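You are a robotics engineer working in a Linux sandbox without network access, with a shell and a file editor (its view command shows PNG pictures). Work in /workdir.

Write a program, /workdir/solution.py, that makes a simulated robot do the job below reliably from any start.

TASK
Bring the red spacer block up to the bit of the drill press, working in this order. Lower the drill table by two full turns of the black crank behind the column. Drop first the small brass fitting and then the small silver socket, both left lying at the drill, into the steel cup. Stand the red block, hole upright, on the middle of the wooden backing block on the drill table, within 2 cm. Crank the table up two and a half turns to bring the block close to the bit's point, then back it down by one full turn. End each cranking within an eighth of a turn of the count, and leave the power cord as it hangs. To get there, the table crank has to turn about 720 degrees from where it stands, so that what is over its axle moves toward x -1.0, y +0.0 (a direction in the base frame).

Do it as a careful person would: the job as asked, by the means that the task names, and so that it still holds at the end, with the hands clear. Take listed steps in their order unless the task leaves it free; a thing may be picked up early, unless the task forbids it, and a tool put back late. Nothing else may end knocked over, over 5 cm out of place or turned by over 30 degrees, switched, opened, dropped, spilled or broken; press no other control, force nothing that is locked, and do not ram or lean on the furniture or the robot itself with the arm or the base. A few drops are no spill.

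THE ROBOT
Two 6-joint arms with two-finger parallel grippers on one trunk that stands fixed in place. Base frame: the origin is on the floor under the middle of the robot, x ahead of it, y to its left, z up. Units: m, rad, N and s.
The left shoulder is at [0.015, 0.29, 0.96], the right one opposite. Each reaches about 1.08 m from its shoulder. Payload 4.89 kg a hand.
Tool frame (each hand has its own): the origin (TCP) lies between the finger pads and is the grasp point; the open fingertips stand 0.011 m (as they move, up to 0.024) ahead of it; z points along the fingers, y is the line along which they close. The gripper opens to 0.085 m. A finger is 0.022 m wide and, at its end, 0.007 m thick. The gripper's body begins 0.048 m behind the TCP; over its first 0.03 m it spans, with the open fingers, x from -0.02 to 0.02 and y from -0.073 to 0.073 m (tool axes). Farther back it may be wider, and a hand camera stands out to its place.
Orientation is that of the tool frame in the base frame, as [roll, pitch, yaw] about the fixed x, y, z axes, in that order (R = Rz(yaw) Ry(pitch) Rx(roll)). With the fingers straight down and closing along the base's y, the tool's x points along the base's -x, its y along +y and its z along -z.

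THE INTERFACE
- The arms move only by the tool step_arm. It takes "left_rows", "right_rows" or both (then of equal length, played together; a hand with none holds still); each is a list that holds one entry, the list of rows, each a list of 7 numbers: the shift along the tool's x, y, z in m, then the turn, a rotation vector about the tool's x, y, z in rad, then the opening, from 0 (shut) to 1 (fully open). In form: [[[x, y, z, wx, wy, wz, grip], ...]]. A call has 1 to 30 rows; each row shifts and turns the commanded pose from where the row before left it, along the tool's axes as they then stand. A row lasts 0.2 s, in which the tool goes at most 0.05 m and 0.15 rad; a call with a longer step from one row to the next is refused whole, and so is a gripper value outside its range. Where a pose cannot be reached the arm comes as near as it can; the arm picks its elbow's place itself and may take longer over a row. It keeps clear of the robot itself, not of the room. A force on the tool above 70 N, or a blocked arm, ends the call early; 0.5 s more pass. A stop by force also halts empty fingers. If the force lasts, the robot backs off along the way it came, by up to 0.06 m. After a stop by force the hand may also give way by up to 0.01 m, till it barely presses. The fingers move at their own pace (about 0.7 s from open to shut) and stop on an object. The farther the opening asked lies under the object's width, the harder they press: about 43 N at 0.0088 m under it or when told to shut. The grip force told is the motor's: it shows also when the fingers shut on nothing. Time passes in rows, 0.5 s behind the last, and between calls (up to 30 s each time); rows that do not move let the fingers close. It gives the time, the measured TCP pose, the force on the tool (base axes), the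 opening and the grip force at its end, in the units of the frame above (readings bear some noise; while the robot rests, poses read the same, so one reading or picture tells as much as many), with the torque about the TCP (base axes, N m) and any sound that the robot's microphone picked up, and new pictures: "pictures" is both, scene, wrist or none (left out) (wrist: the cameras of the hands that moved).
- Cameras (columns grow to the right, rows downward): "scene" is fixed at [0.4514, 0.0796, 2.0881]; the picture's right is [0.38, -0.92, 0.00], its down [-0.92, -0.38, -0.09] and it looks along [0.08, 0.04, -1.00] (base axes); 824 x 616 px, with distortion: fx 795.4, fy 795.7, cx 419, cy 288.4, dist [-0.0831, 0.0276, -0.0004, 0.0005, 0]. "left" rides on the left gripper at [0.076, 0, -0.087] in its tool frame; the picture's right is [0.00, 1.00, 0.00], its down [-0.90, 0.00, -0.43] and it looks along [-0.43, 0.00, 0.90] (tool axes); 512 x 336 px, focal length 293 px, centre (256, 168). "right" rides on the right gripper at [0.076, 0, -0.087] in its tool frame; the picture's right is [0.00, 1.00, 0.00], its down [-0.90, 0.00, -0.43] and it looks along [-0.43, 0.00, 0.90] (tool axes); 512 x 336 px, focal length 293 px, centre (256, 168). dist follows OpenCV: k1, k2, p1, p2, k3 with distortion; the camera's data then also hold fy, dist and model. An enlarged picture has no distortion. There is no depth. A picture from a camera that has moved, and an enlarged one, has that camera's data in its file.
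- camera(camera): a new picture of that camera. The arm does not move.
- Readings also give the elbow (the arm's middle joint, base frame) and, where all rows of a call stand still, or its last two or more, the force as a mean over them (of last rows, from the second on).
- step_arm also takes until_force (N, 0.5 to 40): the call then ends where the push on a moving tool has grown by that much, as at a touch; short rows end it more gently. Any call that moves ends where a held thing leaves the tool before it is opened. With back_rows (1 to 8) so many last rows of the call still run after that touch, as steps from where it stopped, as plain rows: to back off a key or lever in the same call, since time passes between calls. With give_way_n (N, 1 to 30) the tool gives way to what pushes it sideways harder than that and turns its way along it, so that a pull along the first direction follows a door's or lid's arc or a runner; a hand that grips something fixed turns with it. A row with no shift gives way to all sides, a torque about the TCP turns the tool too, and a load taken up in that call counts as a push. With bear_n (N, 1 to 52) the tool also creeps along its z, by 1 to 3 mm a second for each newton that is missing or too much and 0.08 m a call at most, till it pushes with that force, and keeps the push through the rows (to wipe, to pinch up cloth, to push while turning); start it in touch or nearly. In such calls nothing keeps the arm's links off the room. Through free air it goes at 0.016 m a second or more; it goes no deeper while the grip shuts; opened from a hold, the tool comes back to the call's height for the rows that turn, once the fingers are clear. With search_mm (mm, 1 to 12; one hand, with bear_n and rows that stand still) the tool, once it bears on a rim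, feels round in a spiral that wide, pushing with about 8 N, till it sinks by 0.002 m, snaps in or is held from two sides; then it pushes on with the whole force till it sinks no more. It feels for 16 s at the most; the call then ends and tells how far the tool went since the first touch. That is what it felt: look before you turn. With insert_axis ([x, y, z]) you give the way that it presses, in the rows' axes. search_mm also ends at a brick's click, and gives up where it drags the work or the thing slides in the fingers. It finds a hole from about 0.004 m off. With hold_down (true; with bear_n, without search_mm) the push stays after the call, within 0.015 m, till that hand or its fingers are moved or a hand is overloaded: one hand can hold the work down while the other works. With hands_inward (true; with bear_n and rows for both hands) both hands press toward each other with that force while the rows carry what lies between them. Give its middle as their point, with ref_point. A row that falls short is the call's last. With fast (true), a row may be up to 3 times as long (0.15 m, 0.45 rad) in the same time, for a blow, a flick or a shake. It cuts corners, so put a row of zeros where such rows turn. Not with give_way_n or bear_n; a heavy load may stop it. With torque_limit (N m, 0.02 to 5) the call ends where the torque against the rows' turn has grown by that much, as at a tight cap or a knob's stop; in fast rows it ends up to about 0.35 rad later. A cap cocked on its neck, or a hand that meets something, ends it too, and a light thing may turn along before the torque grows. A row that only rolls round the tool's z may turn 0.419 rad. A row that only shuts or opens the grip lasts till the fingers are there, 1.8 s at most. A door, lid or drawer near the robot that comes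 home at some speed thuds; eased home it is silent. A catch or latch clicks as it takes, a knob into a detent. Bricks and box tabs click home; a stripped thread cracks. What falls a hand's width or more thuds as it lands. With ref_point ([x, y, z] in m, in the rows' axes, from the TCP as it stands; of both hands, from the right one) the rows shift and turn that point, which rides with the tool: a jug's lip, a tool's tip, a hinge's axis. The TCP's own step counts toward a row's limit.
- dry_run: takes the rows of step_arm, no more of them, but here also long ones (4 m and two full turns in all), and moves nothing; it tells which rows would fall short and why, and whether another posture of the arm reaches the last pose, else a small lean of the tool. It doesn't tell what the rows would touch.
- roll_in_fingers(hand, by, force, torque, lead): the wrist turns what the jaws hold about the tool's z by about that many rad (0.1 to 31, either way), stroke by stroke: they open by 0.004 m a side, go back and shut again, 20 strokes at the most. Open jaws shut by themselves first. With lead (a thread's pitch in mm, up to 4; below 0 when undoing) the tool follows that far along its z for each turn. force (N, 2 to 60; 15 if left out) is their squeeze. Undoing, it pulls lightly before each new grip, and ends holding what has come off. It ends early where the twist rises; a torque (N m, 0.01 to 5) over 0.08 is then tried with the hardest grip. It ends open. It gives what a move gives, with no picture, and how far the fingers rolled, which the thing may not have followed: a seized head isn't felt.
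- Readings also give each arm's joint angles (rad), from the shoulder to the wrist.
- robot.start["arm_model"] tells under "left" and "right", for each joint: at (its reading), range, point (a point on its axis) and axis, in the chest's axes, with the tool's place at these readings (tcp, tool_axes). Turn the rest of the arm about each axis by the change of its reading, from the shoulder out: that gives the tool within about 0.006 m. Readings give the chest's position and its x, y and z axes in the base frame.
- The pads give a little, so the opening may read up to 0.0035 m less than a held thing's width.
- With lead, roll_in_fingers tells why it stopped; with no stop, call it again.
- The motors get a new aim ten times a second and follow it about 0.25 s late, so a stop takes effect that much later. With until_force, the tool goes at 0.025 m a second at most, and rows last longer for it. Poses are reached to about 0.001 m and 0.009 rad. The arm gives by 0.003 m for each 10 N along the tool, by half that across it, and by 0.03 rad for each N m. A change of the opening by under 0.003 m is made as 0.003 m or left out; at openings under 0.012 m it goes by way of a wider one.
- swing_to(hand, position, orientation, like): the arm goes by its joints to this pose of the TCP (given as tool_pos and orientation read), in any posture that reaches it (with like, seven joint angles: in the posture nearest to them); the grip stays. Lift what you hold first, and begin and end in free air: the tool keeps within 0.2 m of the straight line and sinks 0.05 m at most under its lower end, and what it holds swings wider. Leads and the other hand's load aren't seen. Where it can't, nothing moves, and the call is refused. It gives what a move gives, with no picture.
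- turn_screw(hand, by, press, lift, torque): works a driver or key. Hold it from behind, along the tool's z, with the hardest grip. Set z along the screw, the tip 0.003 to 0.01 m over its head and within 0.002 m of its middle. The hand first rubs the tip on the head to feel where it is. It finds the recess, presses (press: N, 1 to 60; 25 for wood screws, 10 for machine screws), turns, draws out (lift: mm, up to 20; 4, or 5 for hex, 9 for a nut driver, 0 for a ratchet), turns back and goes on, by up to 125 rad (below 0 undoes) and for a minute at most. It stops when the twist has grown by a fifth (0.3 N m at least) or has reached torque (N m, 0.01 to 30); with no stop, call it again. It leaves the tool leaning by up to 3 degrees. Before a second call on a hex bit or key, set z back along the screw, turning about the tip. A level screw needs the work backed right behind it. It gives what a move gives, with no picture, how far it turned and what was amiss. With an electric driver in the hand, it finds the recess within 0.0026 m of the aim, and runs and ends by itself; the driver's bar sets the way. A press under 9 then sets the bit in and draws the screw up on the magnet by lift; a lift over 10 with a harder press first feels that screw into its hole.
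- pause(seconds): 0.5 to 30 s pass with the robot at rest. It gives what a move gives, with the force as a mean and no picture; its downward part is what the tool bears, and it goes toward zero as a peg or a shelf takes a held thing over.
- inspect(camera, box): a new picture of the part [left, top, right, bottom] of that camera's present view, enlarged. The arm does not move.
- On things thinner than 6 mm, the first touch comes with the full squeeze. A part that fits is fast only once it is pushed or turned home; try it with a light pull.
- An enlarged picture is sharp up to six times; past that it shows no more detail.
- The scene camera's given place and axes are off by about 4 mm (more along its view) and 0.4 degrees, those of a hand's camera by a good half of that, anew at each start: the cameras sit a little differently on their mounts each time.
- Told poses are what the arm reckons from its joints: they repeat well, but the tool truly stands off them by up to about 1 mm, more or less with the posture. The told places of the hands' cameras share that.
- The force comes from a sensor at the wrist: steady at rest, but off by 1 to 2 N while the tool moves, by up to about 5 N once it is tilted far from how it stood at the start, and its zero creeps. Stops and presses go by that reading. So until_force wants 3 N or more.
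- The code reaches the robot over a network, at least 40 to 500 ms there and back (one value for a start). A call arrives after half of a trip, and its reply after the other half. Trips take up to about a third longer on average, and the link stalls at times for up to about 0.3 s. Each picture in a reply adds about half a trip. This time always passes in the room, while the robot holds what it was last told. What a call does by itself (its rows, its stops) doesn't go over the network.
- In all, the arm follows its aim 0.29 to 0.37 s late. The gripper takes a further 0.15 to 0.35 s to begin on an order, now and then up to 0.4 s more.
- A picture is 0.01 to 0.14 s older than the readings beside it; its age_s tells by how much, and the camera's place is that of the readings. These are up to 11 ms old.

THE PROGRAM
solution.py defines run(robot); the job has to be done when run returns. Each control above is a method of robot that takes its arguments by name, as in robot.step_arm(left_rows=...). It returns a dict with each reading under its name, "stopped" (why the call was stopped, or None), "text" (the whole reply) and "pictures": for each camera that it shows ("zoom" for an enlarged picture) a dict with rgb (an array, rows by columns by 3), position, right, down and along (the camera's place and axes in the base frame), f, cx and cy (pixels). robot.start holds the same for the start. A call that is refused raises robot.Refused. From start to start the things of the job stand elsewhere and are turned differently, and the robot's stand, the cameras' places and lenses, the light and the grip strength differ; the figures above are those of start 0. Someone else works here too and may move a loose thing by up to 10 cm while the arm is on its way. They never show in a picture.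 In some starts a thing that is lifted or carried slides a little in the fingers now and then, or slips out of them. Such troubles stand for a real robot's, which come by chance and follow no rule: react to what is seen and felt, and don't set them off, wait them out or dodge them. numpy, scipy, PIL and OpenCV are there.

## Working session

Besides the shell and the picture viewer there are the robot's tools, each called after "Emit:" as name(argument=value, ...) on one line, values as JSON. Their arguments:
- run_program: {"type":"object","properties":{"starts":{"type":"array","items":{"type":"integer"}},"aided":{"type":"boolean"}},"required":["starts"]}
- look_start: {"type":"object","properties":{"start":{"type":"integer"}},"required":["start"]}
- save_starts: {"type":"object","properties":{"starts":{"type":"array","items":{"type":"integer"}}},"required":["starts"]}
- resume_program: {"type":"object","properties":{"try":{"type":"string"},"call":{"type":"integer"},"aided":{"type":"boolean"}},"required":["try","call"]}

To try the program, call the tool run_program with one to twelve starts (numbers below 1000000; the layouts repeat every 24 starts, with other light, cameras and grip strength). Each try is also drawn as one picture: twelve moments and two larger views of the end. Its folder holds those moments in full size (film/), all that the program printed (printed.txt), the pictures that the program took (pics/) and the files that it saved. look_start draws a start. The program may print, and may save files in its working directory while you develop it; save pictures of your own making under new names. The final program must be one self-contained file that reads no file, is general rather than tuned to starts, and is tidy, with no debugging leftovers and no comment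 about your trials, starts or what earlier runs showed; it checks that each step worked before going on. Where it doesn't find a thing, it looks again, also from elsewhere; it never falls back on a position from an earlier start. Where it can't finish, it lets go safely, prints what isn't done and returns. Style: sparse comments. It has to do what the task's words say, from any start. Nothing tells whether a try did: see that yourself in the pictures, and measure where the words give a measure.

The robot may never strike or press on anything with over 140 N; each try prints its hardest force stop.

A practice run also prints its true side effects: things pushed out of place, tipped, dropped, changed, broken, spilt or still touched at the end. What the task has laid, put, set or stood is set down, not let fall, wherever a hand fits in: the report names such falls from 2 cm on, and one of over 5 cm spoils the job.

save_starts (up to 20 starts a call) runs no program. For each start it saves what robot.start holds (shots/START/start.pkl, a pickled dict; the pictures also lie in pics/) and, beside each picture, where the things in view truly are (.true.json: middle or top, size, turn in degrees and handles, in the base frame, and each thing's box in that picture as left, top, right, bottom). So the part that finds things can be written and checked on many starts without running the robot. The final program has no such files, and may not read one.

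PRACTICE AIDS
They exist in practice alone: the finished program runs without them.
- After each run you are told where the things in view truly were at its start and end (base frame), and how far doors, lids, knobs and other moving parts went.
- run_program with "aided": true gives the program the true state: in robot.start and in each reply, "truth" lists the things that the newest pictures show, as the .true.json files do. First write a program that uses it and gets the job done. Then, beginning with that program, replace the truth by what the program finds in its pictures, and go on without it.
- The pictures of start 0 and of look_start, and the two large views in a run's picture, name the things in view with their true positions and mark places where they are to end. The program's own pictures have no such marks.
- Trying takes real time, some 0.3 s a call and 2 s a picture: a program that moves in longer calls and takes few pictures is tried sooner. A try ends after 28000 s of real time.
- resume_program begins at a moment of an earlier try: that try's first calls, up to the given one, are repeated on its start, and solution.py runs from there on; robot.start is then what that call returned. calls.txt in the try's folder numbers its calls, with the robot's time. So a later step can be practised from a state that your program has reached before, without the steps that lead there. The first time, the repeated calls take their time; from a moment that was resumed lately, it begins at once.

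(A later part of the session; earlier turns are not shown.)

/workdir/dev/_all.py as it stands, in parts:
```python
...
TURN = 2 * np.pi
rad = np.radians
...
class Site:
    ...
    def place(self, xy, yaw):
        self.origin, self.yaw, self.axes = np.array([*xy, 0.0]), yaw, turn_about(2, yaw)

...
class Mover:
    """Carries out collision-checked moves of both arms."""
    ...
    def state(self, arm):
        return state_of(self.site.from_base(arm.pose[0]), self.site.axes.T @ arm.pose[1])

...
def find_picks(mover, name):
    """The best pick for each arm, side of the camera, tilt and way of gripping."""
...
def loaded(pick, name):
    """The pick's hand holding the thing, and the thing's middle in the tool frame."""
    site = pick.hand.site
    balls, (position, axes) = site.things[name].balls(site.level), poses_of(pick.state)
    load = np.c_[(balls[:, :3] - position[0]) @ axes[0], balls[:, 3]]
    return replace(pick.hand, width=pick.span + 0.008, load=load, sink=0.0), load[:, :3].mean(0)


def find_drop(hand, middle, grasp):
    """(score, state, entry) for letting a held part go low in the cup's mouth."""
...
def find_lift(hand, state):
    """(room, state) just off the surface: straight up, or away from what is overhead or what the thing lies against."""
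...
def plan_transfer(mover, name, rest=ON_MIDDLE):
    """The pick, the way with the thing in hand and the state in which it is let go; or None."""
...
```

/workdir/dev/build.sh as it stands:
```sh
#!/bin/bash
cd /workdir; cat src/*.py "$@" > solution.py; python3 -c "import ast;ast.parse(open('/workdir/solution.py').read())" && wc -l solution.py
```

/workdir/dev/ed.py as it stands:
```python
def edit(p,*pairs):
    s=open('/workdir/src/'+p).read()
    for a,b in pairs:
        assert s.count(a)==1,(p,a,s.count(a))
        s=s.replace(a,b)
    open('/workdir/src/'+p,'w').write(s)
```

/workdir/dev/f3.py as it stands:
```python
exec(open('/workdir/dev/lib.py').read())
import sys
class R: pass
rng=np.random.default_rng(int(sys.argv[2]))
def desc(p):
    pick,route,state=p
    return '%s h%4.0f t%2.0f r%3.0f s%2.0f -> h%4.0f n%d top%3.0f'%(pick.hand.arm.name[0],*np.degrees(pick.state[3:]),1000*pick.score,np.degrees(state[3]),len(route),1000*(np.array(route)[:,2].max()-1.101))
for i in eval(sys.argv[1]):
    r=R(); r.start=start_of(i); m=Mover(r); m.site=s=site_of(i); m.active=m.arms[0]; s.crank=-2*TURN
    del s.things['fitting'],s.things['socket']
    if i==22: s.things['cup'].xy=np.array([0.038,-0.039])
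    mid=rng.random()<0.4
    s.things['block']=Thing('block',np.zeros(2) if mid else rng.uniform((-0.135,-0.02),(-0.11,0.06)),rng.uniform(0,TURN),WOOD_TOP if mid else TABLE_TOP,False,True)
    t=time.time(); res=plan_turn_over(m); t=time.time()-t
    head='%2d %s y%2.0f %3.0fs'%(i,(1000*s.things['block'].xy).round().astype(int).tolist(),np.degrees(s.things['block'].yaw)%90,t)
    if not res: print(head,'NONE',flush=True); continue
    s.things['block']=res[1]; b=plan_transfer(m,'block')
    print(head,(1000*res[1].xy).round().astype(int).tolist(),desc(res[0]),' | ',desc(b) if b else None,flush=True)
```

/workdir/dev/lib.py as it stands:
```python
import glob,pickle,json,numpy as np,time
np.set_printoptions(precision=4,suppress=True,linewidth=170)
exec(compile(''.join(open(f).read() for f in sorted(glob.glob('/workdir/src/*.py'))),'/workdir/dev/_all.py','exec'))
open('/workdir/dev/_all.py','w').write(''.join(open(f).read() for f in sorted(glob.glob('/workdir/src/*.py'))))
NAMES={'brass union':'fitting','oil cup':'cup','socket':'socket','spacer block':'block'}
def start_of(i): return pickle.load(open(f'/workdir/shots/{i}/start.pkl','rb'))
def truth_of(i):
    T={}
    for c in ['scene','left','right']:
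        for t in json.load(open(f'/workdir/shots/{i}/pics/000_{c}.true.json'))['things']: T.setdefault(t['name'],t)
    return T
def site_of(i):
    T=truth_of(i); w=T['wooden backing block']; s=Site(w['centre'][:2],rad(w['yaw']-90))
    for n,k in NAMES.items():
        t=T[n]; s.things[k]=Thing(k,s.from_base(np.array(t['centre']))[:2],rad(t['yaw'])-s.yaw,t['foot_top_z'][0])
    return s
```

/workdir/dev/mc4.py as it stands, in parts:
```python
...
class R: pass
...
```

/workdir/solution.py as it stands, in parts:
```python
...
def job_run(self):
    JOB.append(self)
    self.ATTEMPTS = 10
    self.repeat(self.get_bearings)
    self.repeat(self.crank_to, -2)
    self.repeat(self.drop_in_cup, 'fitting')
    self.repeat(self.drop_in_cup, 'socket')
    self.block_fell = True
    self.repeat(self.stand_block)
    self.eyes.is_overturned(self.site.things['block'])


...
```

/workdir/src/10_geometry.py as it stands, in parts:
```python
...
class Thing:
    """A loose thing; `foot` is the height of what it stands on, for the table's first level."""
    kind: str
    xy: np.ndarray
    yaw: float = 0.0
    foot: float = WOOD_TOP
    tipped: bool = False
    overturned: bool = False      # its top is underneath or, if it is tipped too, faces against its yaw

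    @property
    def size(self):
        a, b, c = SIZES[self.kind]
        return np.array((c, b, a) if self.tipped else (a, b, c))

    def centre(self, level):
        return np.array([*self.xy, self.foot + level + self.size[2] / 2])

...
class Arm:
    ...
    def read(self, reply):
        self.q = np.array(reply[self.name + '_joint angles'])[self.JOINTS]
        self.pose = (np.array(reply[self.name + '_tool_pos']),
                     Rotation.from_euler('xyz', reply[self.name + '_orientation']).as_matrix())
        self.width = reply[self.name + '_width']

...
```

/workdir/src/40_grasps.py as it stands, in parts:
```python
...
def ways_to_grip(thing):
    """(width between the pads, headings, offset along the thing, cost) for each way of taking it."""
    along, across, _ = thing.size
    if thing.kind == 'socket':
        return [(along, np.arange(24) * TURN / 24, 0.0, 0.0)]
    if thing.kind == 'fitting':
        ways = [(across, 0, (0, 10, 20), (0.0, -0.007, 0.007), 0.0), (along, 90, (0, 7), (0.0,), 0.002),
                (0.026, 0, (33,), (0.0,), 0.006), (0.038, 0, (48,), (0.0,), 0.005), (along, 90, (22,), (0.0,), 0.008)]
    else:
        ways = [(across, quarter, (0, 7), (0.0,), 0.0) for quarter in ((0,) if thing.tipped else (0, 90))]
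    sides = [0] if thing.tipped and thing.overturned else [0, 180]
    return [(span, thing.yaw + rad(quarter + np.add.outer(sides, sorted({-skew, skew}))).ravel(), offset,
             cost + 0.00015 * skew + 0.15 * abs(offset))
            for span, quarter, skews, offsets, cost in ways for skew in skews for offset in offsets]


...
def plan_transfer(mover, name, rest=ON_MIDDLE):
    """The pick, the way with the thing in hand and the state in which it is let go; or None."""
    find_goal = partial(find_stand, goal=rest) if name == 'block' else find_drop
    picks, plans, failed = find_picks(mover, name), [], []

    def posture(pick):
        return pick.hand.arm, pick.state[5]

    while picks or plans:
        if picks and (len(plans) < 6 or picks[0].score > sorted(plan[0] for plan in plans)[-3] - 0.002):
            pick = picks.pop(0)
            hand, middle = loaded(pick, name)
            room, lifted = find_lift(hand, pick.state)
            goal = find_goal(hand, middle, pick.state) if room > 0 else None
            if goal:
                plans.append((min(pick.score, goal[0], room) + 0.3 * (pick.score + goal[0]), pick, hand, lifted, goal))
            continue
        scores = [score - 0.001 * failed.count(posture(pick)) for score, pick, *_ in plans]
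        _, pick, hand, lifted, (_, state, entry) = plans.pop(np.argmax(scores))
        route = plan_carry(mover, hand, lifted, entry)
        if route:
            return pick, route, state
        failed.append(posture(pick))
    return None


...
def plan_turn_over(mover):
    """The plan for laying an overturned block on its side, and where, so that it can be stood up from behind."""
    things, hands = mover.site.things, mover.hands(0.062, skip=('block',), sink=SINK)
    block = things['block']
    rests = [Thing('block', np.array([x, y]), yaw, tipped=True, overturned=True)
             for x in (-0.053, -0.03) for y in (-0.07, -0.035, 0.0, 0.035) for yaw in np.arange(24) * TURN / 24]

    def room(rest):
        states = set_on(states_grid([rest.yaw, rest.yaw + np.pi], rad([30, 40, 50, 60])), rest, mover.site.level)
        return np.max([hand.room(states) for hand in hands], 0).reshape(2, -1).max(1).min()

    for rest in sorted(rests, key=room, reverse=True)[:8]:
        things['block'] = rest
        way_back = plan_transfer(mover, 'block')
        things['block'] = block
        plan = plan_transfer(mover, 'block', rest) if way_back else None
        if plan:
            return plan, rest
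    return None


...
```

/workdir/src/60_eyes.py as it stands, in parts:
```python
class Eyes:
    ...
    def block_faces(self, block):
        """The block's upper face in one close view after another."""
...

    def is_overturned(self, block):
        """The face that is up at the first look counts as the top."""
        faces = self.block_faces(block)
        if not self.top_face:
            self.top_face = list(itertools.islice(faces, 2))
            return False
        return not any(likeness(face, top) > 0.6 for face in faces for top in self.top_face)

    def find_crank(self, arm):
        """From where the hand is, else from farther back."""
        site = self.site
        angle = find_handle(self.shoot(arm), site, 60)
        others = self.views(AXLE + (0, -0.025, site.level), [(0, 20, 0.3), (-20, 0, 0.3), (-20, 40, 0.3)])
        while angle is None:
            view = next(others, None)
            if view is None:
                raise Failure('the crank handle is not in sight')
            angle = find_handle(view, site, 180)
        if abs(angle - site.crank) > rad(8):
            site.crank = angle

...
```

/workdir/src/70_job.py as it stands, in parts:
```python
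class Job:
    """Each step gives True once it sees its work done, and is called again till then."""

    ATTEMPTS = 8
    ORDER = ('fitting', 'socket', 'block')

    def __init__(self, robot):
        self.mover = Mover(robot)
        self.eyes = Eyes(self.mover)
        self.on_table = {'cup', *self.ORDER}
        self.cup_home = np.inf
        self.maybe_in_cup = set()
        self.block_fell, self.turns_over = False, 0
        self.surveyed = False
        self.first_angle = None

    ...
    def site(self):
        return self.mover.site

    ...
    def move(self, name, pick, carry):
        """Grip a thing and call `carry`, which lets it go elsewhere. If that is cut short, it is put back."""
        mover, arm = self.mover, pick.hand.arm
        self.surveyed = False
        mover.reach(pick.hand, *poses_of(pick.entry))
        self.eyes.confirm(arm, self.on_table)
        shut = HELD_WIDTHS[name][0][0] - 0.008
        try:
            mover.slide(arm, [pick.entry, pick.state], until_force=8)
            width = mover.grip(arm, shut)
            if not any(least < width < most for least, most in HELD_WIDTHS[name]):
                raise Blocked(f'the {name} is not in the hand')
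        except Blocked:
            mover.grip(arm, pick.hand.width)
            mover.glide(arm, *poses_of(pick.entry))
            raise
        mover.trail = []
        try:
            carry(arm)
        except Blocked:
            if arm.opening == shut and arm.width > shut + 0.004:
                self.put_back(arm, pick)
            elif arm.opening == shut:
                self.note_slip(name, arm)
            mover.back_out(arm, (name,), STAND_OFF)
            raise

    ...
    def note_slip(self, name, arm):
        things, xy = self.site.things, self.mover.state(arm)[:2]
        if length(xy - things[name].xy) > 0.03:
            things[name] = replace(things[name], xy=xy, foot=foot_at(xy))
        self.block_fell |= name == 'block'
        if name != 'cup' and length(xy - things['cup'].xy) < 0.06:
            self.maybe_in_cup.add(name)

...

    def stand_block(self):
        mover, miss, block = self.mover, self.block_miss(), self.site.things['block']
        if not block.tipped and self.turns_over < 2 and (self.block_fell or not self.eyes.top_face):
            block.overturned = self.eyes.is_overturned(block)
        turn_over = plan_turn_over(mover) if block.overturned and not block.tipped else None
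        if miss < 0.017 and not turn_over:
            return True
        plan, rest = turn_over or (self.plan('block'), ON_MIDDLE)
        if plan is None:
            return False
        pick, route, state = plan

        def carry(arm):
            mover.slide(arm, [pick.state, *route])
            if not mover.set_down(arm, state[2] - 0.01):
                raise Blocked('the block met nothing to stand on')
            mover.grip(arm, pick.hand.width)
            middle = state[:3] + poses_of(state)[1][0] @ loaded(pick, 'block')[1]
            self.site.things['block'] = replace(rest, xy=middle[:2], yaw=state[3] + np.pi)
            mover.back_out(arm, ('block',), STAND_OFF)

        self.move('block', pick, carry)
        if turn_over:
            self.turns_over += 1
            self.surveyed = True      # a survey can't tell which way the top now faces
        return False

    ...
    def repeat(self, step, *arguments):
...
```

```bash
cd /workdir; python3 - <<'E'
exec(open('dev/ed.py').read())
edit('60_eyes.py',('''        faces = self.block_faces(block)
        if not self.top_face:
            self.top_face = list(itertools.islice(faces, 2))
            return False
        return not any(likeness(face, top) > 0.6 for face in faces for top in self.top_face)
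''','''        faces, seen = self.block_faces(block), False
        self.top_face = self.top_face or list(itertools.islice(faces, 2))
        for face in faces:
            if max(likeness(face, top) for top in self.top_face) > 0.65:
                return False
            seen = True
        return seen
'''))
s=open('src/60_eyes.py').read()
a=s.index('    def is_overturned'); b=s.index('    def find_crank')
s=s[:a]+'''    def learn_top(self, block):
        self.top_face = list(itertools.islice(self.block_faces(block), 2))

    def is_overturned(self, block):
        seen = False
        for face in self.block_faces(block):
            if max(likeness(face, top) for top in self.top_face) > 0.65:
                return False
            seen = True
        return seen

'''+s[b:]
open('src/60_eyes.py','w').write(s)
edit('70_job.py',
("        self.block_fell |= name == 'block'\n",""),
("self.block_fell, self.turns_over = False, 0","self.block_in_doubt, self.turns_over = False, 0"),
("""        except Blocked:
            if arm.opening == shut and""","""        except Blocked:
            self.block_in_doubt |= name == 'block'
            if arm.opening == shut and"""),
("""        if not block.tipped and self.turns_over < 2 and (self.block_fell or not self.eyes.top_face):
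            block.overturned = self.eyes.is_overturned(block)
        turn_over = plan_turn_over(mover) if block.overturned and not block.tipped else None
""","""        turn_over = None if block.tipped else self.check_top(block)
"""),
("""    def stand_block(self):
""",'''    def check_top(self, block):
        """A block that slipped may have landed upside down; gives the plan for its first quarter turn, or None."""
        if not self.eyes.top_face:
            self.eyes.learn_top(block)
        elif self.block_in_doubt and self.turns_over < 2 and self.eyes.is_overturned(block):
            return plan_turn_over(self.mover)
        return None

    def stand_block(self):
'''),
("    ATTEMPTS = 8","    ATTEMPTS = 10"))
edit('10_geometry.py',("    overturned: bool = False      # its top is underneath or, if it is tipped too, faces against its yaw\n","    top_behind: bool = False      # it is tipped and its top is known to face against its yaw\n"))
edit('40_grasps.py',("[0] if thing.tipped and thing.overturned else","[0] if thing.top_behind else"),("tipped=True, overturned=True","tipped=True, top_behind=True"))
E
sed -i 's/,False,True)/,False)/' dev/f3.py
cat > dev/inject3.py <<'E'


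_check, _like = Job.check_top, likeness
FORCED = []


def likeness(a, b):
    x = _like(a, b)
    print('%.2f' % x, end=' ')
    return x


def check_top(self, block):
    plan = _check(self, block)
    if not FORCED:
        FORCED.append(1)
        self.block_in_doubt = True
        return plan_turn_over(self.mover)
    print('turn' if plan else 'keep', end='; ')
    return plan


def job_run(self):
    self.repeat(self.get_bearings)
    self.repeat(self.crank_to, -2)
    self.repeat(self.drop_in_cup, 'fitting')
    self.repeat(self.drop_in_cup, 'socket')
    self.repeat(self.stand_block)
    print('last', self.eyes.is_overturned(self.site.things['block']))


Job.run, Job.check_top = job_run, check_top
E
dev/build.sh dev/trace.py dev/inject3.py; awk 'length>120{print FILENAME": "FNR}' src/*.py; sed -n '/def block_miss/,/def check_end/p' src/70_job.py
(OMP_NUM_THREADS=1 timeout 500 python3 dev/mc3.py "range(0,24,2)" 2 5 > /tmp/a.txt 2>&1 &  OMP_NUM_THREADS=1 timeout 500 python3 dev/mc3.py "range(1,24,2)" 2 6 > /tmp/b.txt 2>&1; wait); cat /tmp/a.txt /tmp/b.txt
```

```text
1993 solution.py
    def block_miss(self):
        """How far the block is from the middle; inf unless it stands hole upright."""
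        self.look('block')
        block = self.site.things['block']
        return np.inf if block.tipped else length(block.xy)

    def check_top(self, block):
        """A block that slipped may have landed upside down; gives the plan for its first quarter turn, or None."""
        if not self.eyes.top_face:
            self.eyes.learn_top(block)
        elif self.block_in_doubt and self.turns_over < 2 and self.eyes.is_overturned(block):
            return plan_turn_over(self.mover)
        return None

    def stand_block(self):
        mover, miss, block = self.mover, self.block_miss(), self.site.things['block']
        turn_over = None if block.tipped else self.check_top(block)
        if miss < 0.017 and not turn_over:
            return True
        plan, rest = turn_over or (self.plan('block'), ON_MIDDLE)
        if plan is None:
            return False
        pick, route, state = plan

        def carry(arm):
            mover.slide(arm, [pick.state, *route])
            if not mover.set_down(arm, state[2] - 0.01):
                raise Blocked('the block met nothing to stand on')
            mover.grip(arm, pick.hand.width)
            middle = state[:3] + poses_of(state)[1][0] @ loaded(pick, 'block')[1]
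            self.site.things['block'] = replace(rest, xy=middle[:2], yaw=state[3] + np.pi)
            mover.back_out(arm, ('block',), STAND_OFF)

        self.move('block', pick, carry)
        if turn_over:
            self.turns_over += 1
            self.surveyed = True      # a survey can't tell which way the top now faces
        return False

    def check_end(self):
0 [10.5 10.5 10.8 -8.3]
2 [ 7.3 10.5 10.8 -8.9]
4 [  9.5  10.8  10.3 -10.7]
6 [  9.8  11.   10.  -13.2]
8 [  9.5  10.5  10.8 -11.6]
10 [  7.2   9.   10.3 -13.9]
12 [ 10.2  11.   10.  -16.8]
14 [ 10.3  10.3   9.5 -12. ]
16 [ 7.8 10.5 10.3 -9.1]
18 [  7.4   9.8  10.3 -12.7]
20 [ 9.5 10.8 10.8 -7.7]
   22 0 True [('fitting', [38.0, -37.0], 30)]
   22 1 True [('fitting', [37.0, -35.0], 30)]
22 [  2.2  10.3  11.  -34.5]
1 [10.5 10.5 10.8 -7.9]
   3 0 False ['fitting:noway']
3 [ -0.9  11.   10.3 -13.1]
5 [ 9.5 10.3 10.8 -9.5]
7 [10.   9.8 10.8 -6.4]
9 [  9.   11.   10.  -17.7]
11 [ 9.  11.  10.8 -8.2]
13 [10.3 10.3 10.8 -7.9]
15 [  8.5  10.   10.  -11.5]
17 [  8.    9.3  10.8 -10.2]
19 [ 9.  10.8 10.8 -6.9]
21 [  9.3  10.5  10.8 -10.7]
23 [ 5.   8.8 10.3 -8.9]
```

```bash
cd /workdir; cat > dev/f8.py <<'E'
exec(open('/workdir/dev/mc4.py').read().split("if __name__")[0])
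N=int(sys.argv[2]); rng=np.random.default_rng(int(sys.argv[3])); i=int(sys.argv[1])
for n in range(N):
    r=R(); r.start=start_of(i); m=Mover(r); s=m.site=site_of(i); s.crank=-2*TURN; m.active=m.arms[0]
    s.place(s.origin[:2]+rng.normal(size=2)*0.001,s.yaw+rng.normal()*0.003)
    for k,t in s.things.items():
        if k!='wood': t.xy=t.xy+rng.normal(size=2)*0.0013; t.yaw+=rng.normal()*rad(4 if k=='fitting' else 2)
    f=s.things['fitting']; picks=find_picks(m,'fitting'); p=plan_transfer(m,'fitting')
    d=lambda p:'%s h%.0f t%.0f r%.0f w%.0f s%.1f'%(p.hand.arm.name[0],*np.degrees(p.state[3:])%360,1000*p.span,1000*p.score)
    print((1000*f.xy).round(),round(np.degrees(f.yaw)),len(picks),'|',d(picks[0]) if picks else None,'|',d(p[0]) if p else 'NONE',flush=True)
    if not p:
        for pick in picks:
            hand,middle=loaded(pick,'fitting'); room,lifted=find_lift(hand,pick.state); goal=find_drop(hand,middle,pick.state)
            print('     ',d(pick),'lift %.1f'%(1000*room),'goal',goal and round(1000*goal[0],1))
print({k:(1000*t.xy).round() for k,t in s.things.items()})
E
(OMP_NUM_THREADS=1 timeout 550 python3 dev/f8.py 3 20 1 > /tmp/a.txt 2>&1 &  OMP_NUM_THREADS=1 timeout 550 python3 dev/f8.py 3 20 2 > /tmp/b.txt 2>&1; wait); cat /tmp/a.txt /tmp/b.txt
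```

```text
[ 31. -19.] 0 12 | l h10 t39 r180 w15 s2.8 | l h10 t39 r180 w15 s2.8
[ 32. -20.] -2 22 | l h8 t32 r0 w15 s2.4 | l h8 t39 r180 w15 s1.9
[ 36. -19.] 1 19 | l h11 t32 r0 w15 s1.0 | l h11 t39 r180 w15 s0.1
[ 34. -19.] -1 7 | l h9 t32 r0 w15 s1.8 | l h9 t39 r180 w15 s0.9
[ 32. -20.] -4 6 | l h6 t32 r0 w15 s2.2 | l h6 t39 r180 w15 s1.7
[ 33. -21.] 1 10 | l h11 t39 r0 w15 s2.9 | r h49 t55 r180 w38 s-11.3
[ 33. -19.] -11 12 | l h9 t32 r0 w15 s0.2 | l h9 t39 r180 w15 s-0.6
[ 35. -20.] -5 16 | l h5 t32 r0 w15 s1.6 | l h15 t39 r180 w15 s-0.4
[ 34. -17.] -6 19 | l h14 t32 r0 w15 s-0.5 | l h14 t39 r180 w15 s-0.9
[ 33. -21.] -6 8 | l h14 t39 r0 w15 s1.0 | r h62 t65 r180 w44 s-13.8
[ 32. -21.] 5 8 | l h5 t32 r0 w15 s2.9 | l h5 t39 r180 w15 s2.7
[ 32. -20.] -2 18 | l h8 t39 r180 w15 s1.6 | l h8 t39 r180 w15 s1.6
[ 37. -19.] -7 21 | l h13 t39 r0 w15 s-1.1 | l h13 t39 r180 w15 s-1.5
[ 34. -21.] 5 17 | l h5 t32 r0 w15 s3.8 | l h5 t39 r180 w15 s1.7
[ 32. -20.] -7 7 | l h13 t39 r0 w15 s2.2 | l h13 t39 r180 w15 s1.2
[ 32. -21.] -1 10 | l h9 t39 r0 w15 s3.7 | l h9 t39 r180 w15 s2.8
[ 31. -18.] -4 6 | l h16 t39 r0 w15 s2.5 | l h16 t39 r180 w15 s1.5
[ 34. -20.] -5 11 | l h15 t39 r0 w15 s1.8 | l h15 t39 r180 w15 s0.8
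[ 37. -21.] -5 20 | l h5 t32 r0 w15 s2.9 | r h85 t46 r180 w44 s-2.3
[ 31. -20.] -6 7 | l h4 t39 r180 w15 s1.5 | NONE
      l h4 t39 r180 w15 s1.5 lift -0.6 goal 7.2
      l h4 t32 r0 w15 s1.1 lift -0.6 goal 6.4
      r h4 t39 r180 w15 s1.0 lift -0.6 goal 7.2
      l h4 t39 r0 w15 s0.5 lift -0.6 goal 6.4
      l h4 t32 r180 w15 s0.1 lift -0.6 goal 6.8
      r h4 t39 r0 w15 s0.0 lift -0.6 goal 7.2
      r h4 t32 r180 w15 s-0.4 lift -0.6 goal 4.5
{'wood': array([0., 0.]), 'fitting': array([ 31., -20.]), 'cup': array([38., 51.]), 'socket': array([-20., -27.]), 'block': array([-124.,   31.])}
[ 30. -18.] 3 10 | l h13 t39 r0 w15 s3.9 | l h13 t39 r180 w15 s2.9
[ 33. -21.] 1 19 | l h11 t39 r0 w15 s2.3 | l h11 t39 r180 w15 s1.3
[ 34. -20.] -1 16 | l h9 t32 r0 w15 s1.4 | l h9 t39 r180 w15 s0.8
[ 31. -19.] 2 10 | l h12 t39 r0 w15 s3.3 | l h12 t39 r180 w15 s2.3
[ 33. -19.] -6 7 | l h14 t39 r0 w15 s-1.1 | r h4 t39 r0 w15 s-2.8
[ 33. -19.] -3 15 | l h7 t32 r0 w15 s1.9 | l h7 t32 r180 w15 s0.9
[ 32. -20.] -2 12 | l h8 t39 r0 w15 s2.2 | l h8 t39 r180 w15 s2.0
[ 35. -21.] 2 17 | l h12 t39 r0 w15 s2.0 | l h12 t39 r180 w15 s1.0
[ 34. -19.] -5 15 | l h15 t39 r0 w15 s1.6 | l h15 t39 r180 w15 s0.6
[ 34. -21.] -5 21 | l h5 t32 r0 w15 s2.8 | l h5 t32 r180 w15 s1.8
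[ 32. -20.] -3 9 | l h7 t32 r0 w15 s1.6 | l h7 t39 r180 w15 s1.3
[ 34. -20.] -6 7 | l h14 t39 r0 w15 s1.2 | l h14 t39 r180 w15 s0.2
[ 33. -20.] 4 18 | l h4 t32 r0 w15 s2.8 | l h4 t39 r180 w15 s1.7
[ 35. -22.] 0 12 | l h10 t39 r0 w15 s1.9 | l h10 t39 r180 w15 s0.9
[ 34. -20.] -1 18 | l h9 t39 r0 w15 s0.8 | l h9 t39 r180 w15 s0.8
[ 34. -21.] -4 17 | l h6 t32 r0 w15 s2.5 | l h6 t32 r180 w15 s1.5
[ 33. -19.] -5 7 | l h15 t39 r0 w15 s-0.2 | l h15 t39 r180 w15 s-1.2
[ 32. -21.] -2 11 | l h8 t39 r0 w15 s2.4 | l h8 t39 r180 w15 s1.9
[ 35. -19.] -3 15 | l h17 t39 r0 w15 s1.6 | l h17 t39 r180 w15 s0.6
[ 32. -19.] -1 12 | l h9 t39 r180 w15 s2.3 | l h9 t39 r180 w15 s2.3
{'wood': array([0., 0.]), 'fitting': array([ 32., -19.]), 'cup': array([40., 50.]), 'socket': array([-20., -27.]), 'block': array([-127.,   28.])}
```

```bash
cd /workdir; sed -i 's/goal = find_goal(hand, middle, pick.state) if room > 0 else None/goal = find_goal(hand, middle, pick.state) if room > -0.002 else None/' src/40_grasps.py; grep -n "room > -0.002" src/40_grasps.py
(OMP_NUM_THREADS=1 timeout 550 python3 dev/f8.py 3 45 1 > /tmp/a.txt 2>&1 &  OMP_NUM_THREADS=1 timeout 550 python3 dev/f8.py 3 45 7 > /tmp/b.txt 2>&1; wait); cat /tmp/a.txt /tmp/b.txt | grep -v -E "\| l h[0-9]+ t[0-9]+ r[0-9]+ w15 s[-0-9.]+$"; cat /tmp/a.txt /tmp/b.txt | wc -l; sed -n 20p /tmp/a.txt
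```

```text
194:            goal = find_goal(hand, middle, pick.state) if room > -0.002 else None
{'wood': array([0., 0.]), 'fitting': array([ 32., -23.]), 'cup': array([39., 51.]), 'socket': array([-20., -30.]), 'block': array([-126.,   27.])}
{'wood': array([0., 0.]), 'fitting': array([ 35., -17.]), 'cup': array([37., 51.]), 'socket': array([-20., -28.]), 'block': array([-124.,   28.])}
92
[ 31. -20.] -6 7 | l h4 t39 r180 w15 s1.5 | l h4 t39 r180 w15 s1.5
```

```bash
cd /workdir; dev/build.sh dev/trace.py dev/inject3.py
```

```text
1993 solution.py
```

Emit:
run_program(starts=[395,406,391,403,402,396,387,389])

```text
start 395: the program ran to its end; ended at 627 s after 277 calls; force stops 0; side effects: none; picture: runs/022_start395/film.png
truly, at the start (base frame, m): table crank middle [0.854, 0.305, 1.013], turned to -0.0 degrees (shut -2160.0, open 720.0); brass union middle [0.923, -0.052, 1.138], turned 83.0 degrees; oil cup middle [0.922, 0.035, 1.169], turned 90.0 degrees; socket middle [0.821, -0.088, 1.145], turned 64.0 degrees; spacer block middle [0.745, -0.011, 1.106], turned 90.0 degrees; wooden backing block middle [0.87, -0.04, 1.112], turned 90.0 degrees
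truly, at the end (base frame, m): table crank middle [0.857, 0.305, 0.982], turned to -722.5 degrees (shut -2160.0, open 720.0); brass union middle [0.92, 0.03, 1.112], turned -6.0 degrees; oil cup middle [0.922, 0.035, 1.139], turned 90.0 degrees; socket middle [0.929, 0.049, 1.121], turned 97.0 degrees; spacer block middle [0.873, -0.038, 1.114], turned 128.0 degrees; wooden backing block middle [0.87, -0.04, 1.082], turned 90.0 degrees; drill chuck middle [0.874, -0.041, 1.331], turned to 0.0 degrees (shut 0.0, open 360.0); drill table middle [0.88, 0.062, 1.011], slid to -0.0301 (shut -0.09, open 0.03)
truly, parts that move: table crank turns from -2160 (shut) to 720 (open) degrees: -0 at the start, -722.5 to -0 on the way, -722.5 at the end; drill chuck turns from 0 (shut) to 360 (open) degrees: 0 at the start, 0 to 0 on the way, 0 at the end; drill table slides from -90 (shut) to 30 (open) mm: -0 at the start, -30.1 to -0 on the way, -30.1 at the end
0.70 0.88 keep; stand_block miss 4; 0.74 0.87 last False
strokes 17 maxF [10. 12.  3.]

start 406: the program ran to its end; ended at 950 s after 349 calls; force stops 0; side effects: oil cup was pushed out of place; picture: runs/022_start406/film.png
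truly, at the start (base frame, m): table crank middle [0.804, 0.305, 1.013], turned to -0.0 degrees (shut -2160.0, open 720.0); brass union middle [0.877, 0.046, 1.138], turned 158.0 degrees; oil cup middle [0.836, -0.056, 1.169], turned -119.0 degrees; socket middle [0.752, -0.108, 1.145], turned -110.0 degrees; spacer block middle [0.695, -0.011, 1.106], turned 90.0 degrees; wooden backing block middle [0.82, -0.04, 1.112], turned 90.0 degrees
truly, at the end (base frame, m): table crank middle [0.806, 0.305, 0.982], turned to -722.5 degrees (shut -2160.0, open 720.0); brass union middle [0.868, -0.079, 1.112], turned -103.0 degrees; oil cup middle [0.859, -0.077, 1.139], turned -117.0 degrees; socket middle [0.85, -0.075, 1.12], turned -102.0 degrees; spacer block middle [0.771, -0.086, 1.114], turned 84.0 degrees; wooden backing block middle [0.82, -0.04, 1.082], turned 90.0 degrees; drill table middle [0.83, 0.062, 1.011], slid to -0.0301 (shut -0.09, open 0.03); drill chuck middle [0.824, -0.041, 1.331], turned to 0.0 degrees (shut 0.0, open 360.0); drill press cord middle [0.949, 0.314, 1.048]
truly, parts that move: table crank turns from -2160 (shut) to 720 (open) degrees: -0 at the start, -722.5 to -0 on the way, -722.5 at the end; drill chuck turns from 0 (shut) to 360 (open) degrees: 0 at the start, 0 to 0 on the way, 0 at the end; drill table slides from -90 (shut) to 30 (open) mm: -0 at the start, -30.1 to -0 on the way, -30.1 at the end
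0.39 0.28 0.33 0.41 0.40 0.32 turn; keep; stand_block miss 11; 0.19 0.23 0.16 0.14 0.06 0.04 last True
strokes 17 maxF [ 7. 11.  4.]

start 391: the program ran to its end; ended at 722 s after 303 calls; force stops 0; side effects: none; picture: runs/022_start391/film.png
truly, at the start (base frame, m): table crank middle [0.854, 0.305, 1.013], turned to -0.0 degrees (shut -2160.0, open 720.0); brass union middle [0.812, 0.025, 1.138], turned 152.0 degrees; oil cup middle [0.911, 0.025, 1.169], turned 59.0 degrees; socket middle [0.836, -0.075, 1.145], turned 11.0 degrees; spacer block middle [0.745, -0.011, 1.106], turned 90.0 degrees; wooden backing block middle [0.87, -0.04, 1.112], turned 90.0 degrees
truly, at the end (base frame, m): table crank middle [0.855, 0.305, 0.982], turned to -721.6 degrees (shut -2160.0, open 720.0); brass union middle [0.91, 0.026, 1.112], turned 150.0 degrees; oil cup middle [0.911, 0.025, 1.139], turned 59.0 degrees; socket middle [0.922, 0.022, 1.133], turned -12.0 degrees; spacer block middle [0.869, -0.041, 1.114], turned 83.0 degrees; wooden backing block middle [0.87, -0.04, 1.082], turned 90.0 degrees; drill chuck middle [0.874, -0.041, 1.331], turned to 0.0 degrees (shut 0.0, open 360.0); drill table middle [0.88, 0.062, 1.011], slid to -0.0301 (shut -0.09, open 0.03)
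truly, parts that move: table crank turns from -2160 (shut) to 720 (open) degrees: -0 at the start, -721.6 to -0 on the way, -721.6 at the end; drill chuck turns from 0 (shut) to 360 (open) degrees: 0 at the start, 0 to 0 on the way, 0 at the end; drill table slides from -90 (shut) to 30 (open) mm: -0 at the start, -30.1 to -0 on the way, -30.1 at the end
0.37 0.30 0.40 0.34 0.40 0.36 turn; keep; stand_block miss 2; 0.94 0.66 last False
strokes 17 maxF [11. 13.  8.]

start 403: the program ran to its end; ended at 864 s after 370 calls; force stops 0; side effects: block tipped; picture: runs/022_start403/film.png
truly, at the start (base frame, m): table crank middle [0.854, 0.305, 1.013], turned to -0.0 degrees (shut -2160.0, open 720.0); brass union middle [0.818, 0.02, 1.138], turned -51.0 degrees; oil cup middle [0.922, 0.035, 1.169], turned 90.0 degrees; socket middle [0.809, -0.083, 1.145], turned -155.0 degrees; spacer block middle [0.745, -0.011, 1.106], turned 90.0 degrees; wooden backing block middle [0.87, -0.04, 1.112], turned 90.0 degrees
truly, at the end (base frame, m): table crank middle [0.854, 0.305, 0.983], turned to -719.9 degrees (shut -2160.0, open 720.0); brass union middle [0.922, 0.025, 1.112], turned -2.0 degrees; oil cup middle [0.922, 0.034, 1.139], turned 90.0 degrees; socket middle [0.922, 0.044, 1.122], turned -168.0 degrees; spacer block middle [0.9, -0.088, 1.122], turned -34.0 degrees; wooden backing block middle [0.87, -0.04, 1.083], turned 90.0 degrees; drill chuck middle [0.874, -0.041, 1.331], turned to 0.0 degrees (shut 0.0, open 360.0); drill table middle [0.88, 0.062, 1.011], slid to -0.03 (shut -0.09, open 0.03); drill press cord middle [0.999, 0.314, 1.048]
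truly, parts that move: table crank turns from -2160 (shut) to 720 (open) degrees: -0 at the start, -719.9 to -0 on the way, -719.9 at the end; drill chuck turns from 0 (shut) to 360 (open) degrees: 0 at the start, 0 to 0 on the way, 0 at the end; drill table slides from -90 (shut) to 30 (open) mm: -0 at the start, -30 to -0 on the way, -30 at the end
0.36 0.29 0.40 0.34 0.37 0.33 turn; #271 stand_block[]: the block has been moved
#285 stand_block[]: no way to move the block
#302 stand_block[]: no way to move the block
#319 stand_block[]: no way to move the block
#336 stand_block[]: no way to move the block
#353 stand_block[]: no way to move the block
#370 stand_block[]: no way to move the block
solution.py", line 1955, in run | File "solution.py", line 1889, in run | ile "solution.py", line 1989, in job_run | File "solution.py", line 1931, in repeat | File "solution.py", line 1866, in repeat <run_path>.Failure: no way to move the block
strokes 17 maxF [ 7. 11.  5.]

start 402: the program ran to its end; ended at 683 s after 276 calls; force stops 0; side effects: none; picture: runs/022_start402/film.png
truly, at the start (base frame, m): table crank middle [0.654, 0.305, 1.013], turned to -0.0 degrees (shut -2160.0, open 720.0); brass union middle [0.617, -0.072, 1.138], turned 33.0 degrees; oil cup middle [0.711, -0.09, 1.169], turned -66.0 degrees; socket middle [0.636, -0.117, 1.145], turned 25.0 degrees; spacer block middle [0.545, -0.011, 1.106], turned 90.0 degrees; wooden backing block middle [0.67, -0.04, 1.112], turned 90.0 degrees; drill chuck middle [0.674, -0.041, 1.331], turned to 0.0 degrees (shut 0.0, open 360.0); drill quill middle [0.688, -0.049, 1.441], slid to -0.0 (shut 0.0, open 0.09)
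truly, at the end (base frame, m): table crank middle [0.655, 0.305, 0.983], turned to -720.8 degrees (shut -2160.0, open 720.0); brass union middle [0.706, -0.085, 1.112], turned 35.0 degrees; oil cup middle [0.71, -0.091, 1.139], turned -67.0 degrees; socket middle [0.719, -0.101, 1.116], turned -46.0 degrees; spacer block middle [0.668, -0.038, 1.114], turned 83.0 degrees; wooden backing block middle [0.67, -0.04, 1.082], turned 90.0 degrees; drill chuck middle [0.674, -0.041, 1.331], turned to 0.0 degrees (shut 0.0, open 360.0); drill table middle [0.68, 0.062, 1.011], slid to -0.03 (shut -0.09, open 0.03); drill quill middle [0.688, -0.049, 1.441], slid to -0.0 (shut 0.0, open 0.09); drill press cord middle [0.799, 0.314, 1.048]
truly, parts that move: table crank turns from -2160 (shut) to 720 (open) degrees: -0 at the start, -720.8 to -0 on the way, -720.8 at the end; drill chuck turns from 0 (shut) to 360 (open) degrees: 0 at the start, 0 to 0 on the way, 0 at the end; drill quill slides from 0 (shut) to 90 (open) mm: -0 at the start, -0 to -0 on the way, -0 at the end; drill table slides from -90 (shut) to 30 (open) mm: -0 at the start, -30 to -0 on the way, -30 at the end
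0.31 0.29 0.33 0.39 0.29 0.33 turn; keep; stand_block miss 2; 0.87 0.69 last False
strokes 17 maxF [ 6. 12.  5.]

start 396: the program ran to its end; ended at 846 s after 349 calls; force stops 0; side effects: none; picture: runs/022_start396/film.png
truly, at the start (base frame, m): table crank middle [0.704, 0.355, 1.013], turned to -0.0 degrees (shut -2160.0, open 720.0); brass union middle [0.664, -0.029, 1.138], turned 40.0 degrees; oil cup middle [0.736, 0.068, 1.169], turned 173.0 degrees; socket middle [0.665, 0.03, 1.145], turned -180.0 degrees; spacer block middle [0.595, 0.039, 1.106], turned 90.0 degrees; wooden backing block middle [0.72, 0.01, 1.112], turned 90.0 degrees; drill chuck middle [0.724, 0.009, 1.331], turned to 0.0 degrees (shut 0.0, open 360.0)
truly, at the end (base frame, m): table crank middle [0.704, 0.355, 0.983], turned to -720.5 degrees (shut -2160.0, open 720.0); brass union middle [0.737, 0.082, 1.112], turned 1.0 degrees; oil cup middle [0.737, 0.073, 1.139], turned 173.0 degrees; socket middle [0.74, 0.063, 1.123], turned -166.0 degrees; spacer block middle [0.718, 0.008, 1.114], turned 90.0 degrees; wooden backing block middle [0.72, 0.01, 1.082], turned 90.0 degrees; drill chuck middle [0.724, 0.009, 1.331], turned to 0.0 degrees (shut 0.0, open 360.0); drill table middle [0.73, 0.112, 1.011], slid to -0.03 (shut -0.09, open 0.03)
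truly, parts that move: table crank turns from -2160 (shut) to 720 (open) degrees: -0 at the start, -720.5 to -0 on the way, -720.5 at the end; drill chuck turns from 0 (shut) to 360 (open) degrees: 0 at the start, 0 to 0 on the way, 0 at the end; drill table slides from -90 (shut) to 30 (open) mm: -0 at the start, -30 to -0 on the way, -30 at the end
0.39 0.32 0.40 0.37 0.38 0.34 turn; #256 stand_block[]: the block has been moved
0.38 0.32 0.39 0.36 0.41 0.37 turn; keep; stand_block miss 2; 0.96 0.81 last False
strokes 17 maxF [ 9. 16.  8.]

start 387: the program ran to its end; ended at 818 s after 333 calls; force stops 0; side effects: none; picture: runs/022_start387/film.png
truly, at the start (base frame, m): table crank middle [0.804, 0.355, 1.013], turned to -0.0 degrees (shut -2160.0, open 720.0); brass union middle [0.853, -0.01, 1.138], turned -2.0 degrees; oil cup middle [0.857, 0.061, 1.169], turned 61.0 degrees; socket middle [0.8, -0.017, 1.145], turned -10.0 degrees; spacer block middle [0.695, 0.039, 1.106], turned 90.0 degrees; wooden backing block middle [0.82, 0.01, 1.112], turned 90.0 degrees
truly, at the end (base frame, m): table crank middle [0.804, 0.355, 0.983], turned to -720.5 degrees (shut -2160.0, open 720.0); brass union middle [0.852, 0.05, 1.112], turned -28.0 degrees; oil cup middle [0.857, 0.058, 1.139], turned 62.0 degrees; socket middle [0.864, 0.067, 1.12], turned -41.0 degrees; spacer block middle [0.82, 0.01, 1.114], turned 141.0 degrees; wooden backing block middle [0.82, 0.01, 1.082], turned 90.0 degrees; drill chuck middle [0.824, 0.009, 1.331], turned to 0.0 degrees (shut 0.0, open 360.0); drill table middle [0.83, 0.112, 1.011], slid to -0.03 (shut -0.09, open 0.03); drill quill middle [0.838, 0.002, 1.441], slid to -0.0 (shut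 0.0, open 0.09)
truly, parts that move: table crank turns from -2160 (shut) to 720 (open) degrees: -0 at the start, -720.5 to -0 on the way, -720.5 at the end; drill chuck turns from 0 (shut) to 360 (open) degrees: 0 at the start, 0 to 0 on the way, 0 at the end; drill quill slides from 0 (shut) to 90 (open) mm: -0 at the start, -0 to -0 on the way, -0 at the end; drill table slides from -90 (shut) to 30 (open) mm: -0 at the start, -30 to -0 on the way, -30 at the end; drill feed handle turns from 0 (shut) to 150 (open) degrees: -0 at the start, -0 to -0 on the way, -0 at the end
0.39 0.36 0.40 0.36 0.39 0.32 turn; #300 survey 4 views []
keep; keep; stand_block miss 1; 0.82 0.78 last False
strokes 17 maxF [ 7. 11.  4.]

start 389: the program ran to its end; ended at 709 s after 304 calls; force stops 0; side effects: none; picture: runs/022_start389/film.png
truly, at the start (base frame, m): table crank middle [0.754, 0.405, 1.013], turned to -0.0 degrees (shut -2160.0, open 720.0); brass union middle [0.841, 0.05, 1.138], turned -89.0 degrees; oil cup middle [0.822, 0.135, 1.169], turned 90.0 degrees; socket middle [0.703, 0.109, 1.145], turned -106.0 degrees; spacer block middle [0.645, 0.089, 1.106], turned 90.0 degrees; wooden backing block middle [0.77, 0.06, 1.112], turned 90.0 degrees; drill chuck middle [0.774, 0.059, 1.331], turned to 0.0 degrees (shut 0.0, open 360.0); drill quill middle [0.788, 0.051, 1.441], slid to -0.0 (shut 0.0, open 0.09)
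truly, at the end (base frame, m): table crank middle [0.754, 0.405, 0.983], turned to -720.1 degrees (shut -2160.0, open 720.0); brass union middle [0.822, 0.126, 1.112], turned 178.0 degrees; oil cup middle [0.822, 0.136, 1.139], turned 90.0 degrees; socket middle [0.825, 0.146, 1.121], turned -148.0 degrees; spacer block middle [0.77, 0.06, 1.114], turned 105.0 degrees; wooden backing block middle [0.77, 0.06, 1.082], turned 90.0 degrees; drill chuck middle [0.774, 0.059, 1.331], turned to 0.0 degrees (shut 0.0, open 360.0); drill table middle [0.78, 0.162, 1.011], slid to -0.03 (shut -0.09, open 0.03); drill quill middle [0.788, 0.051, 1.441], slid to -0.0 (shut 0.0, open 0.09); drill feed handle middle [0.914, 0.1, 1.44], turned to -0.0 degrees (shut 0.0, open 150.0)
truly, parts that move: table crank turns from -2160 (shut) to 720 (open) degrees: -0 at the start, -720.1 to -0 on the way, -720.1 at the end; drill chuck turns from 0 (shut) to 360 (open) degrees: 0 at the start, 0 to 0 on the way, 0 at the end; drill quill slides from 0 (shut) to 90 (open) mm: -0 at the start, -0 to -0 on the way, -0 at the end; drill feed handle turns from 0 (shut) to 150 (open) degrees: -0 at the start, -0 to -0 on the way, -0 at the end; drill table slides from -90 (shut) to 30 (open) mm: -0 at the start, -30 to -0 on the way, -30 at the end
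0.37 0.34 0.38 0.35 0.13 0.15 turn; keep; stand_block miss 2; 0.95 0.90 last False
strokes 17 maxF [ 7. 13.  6.]
```

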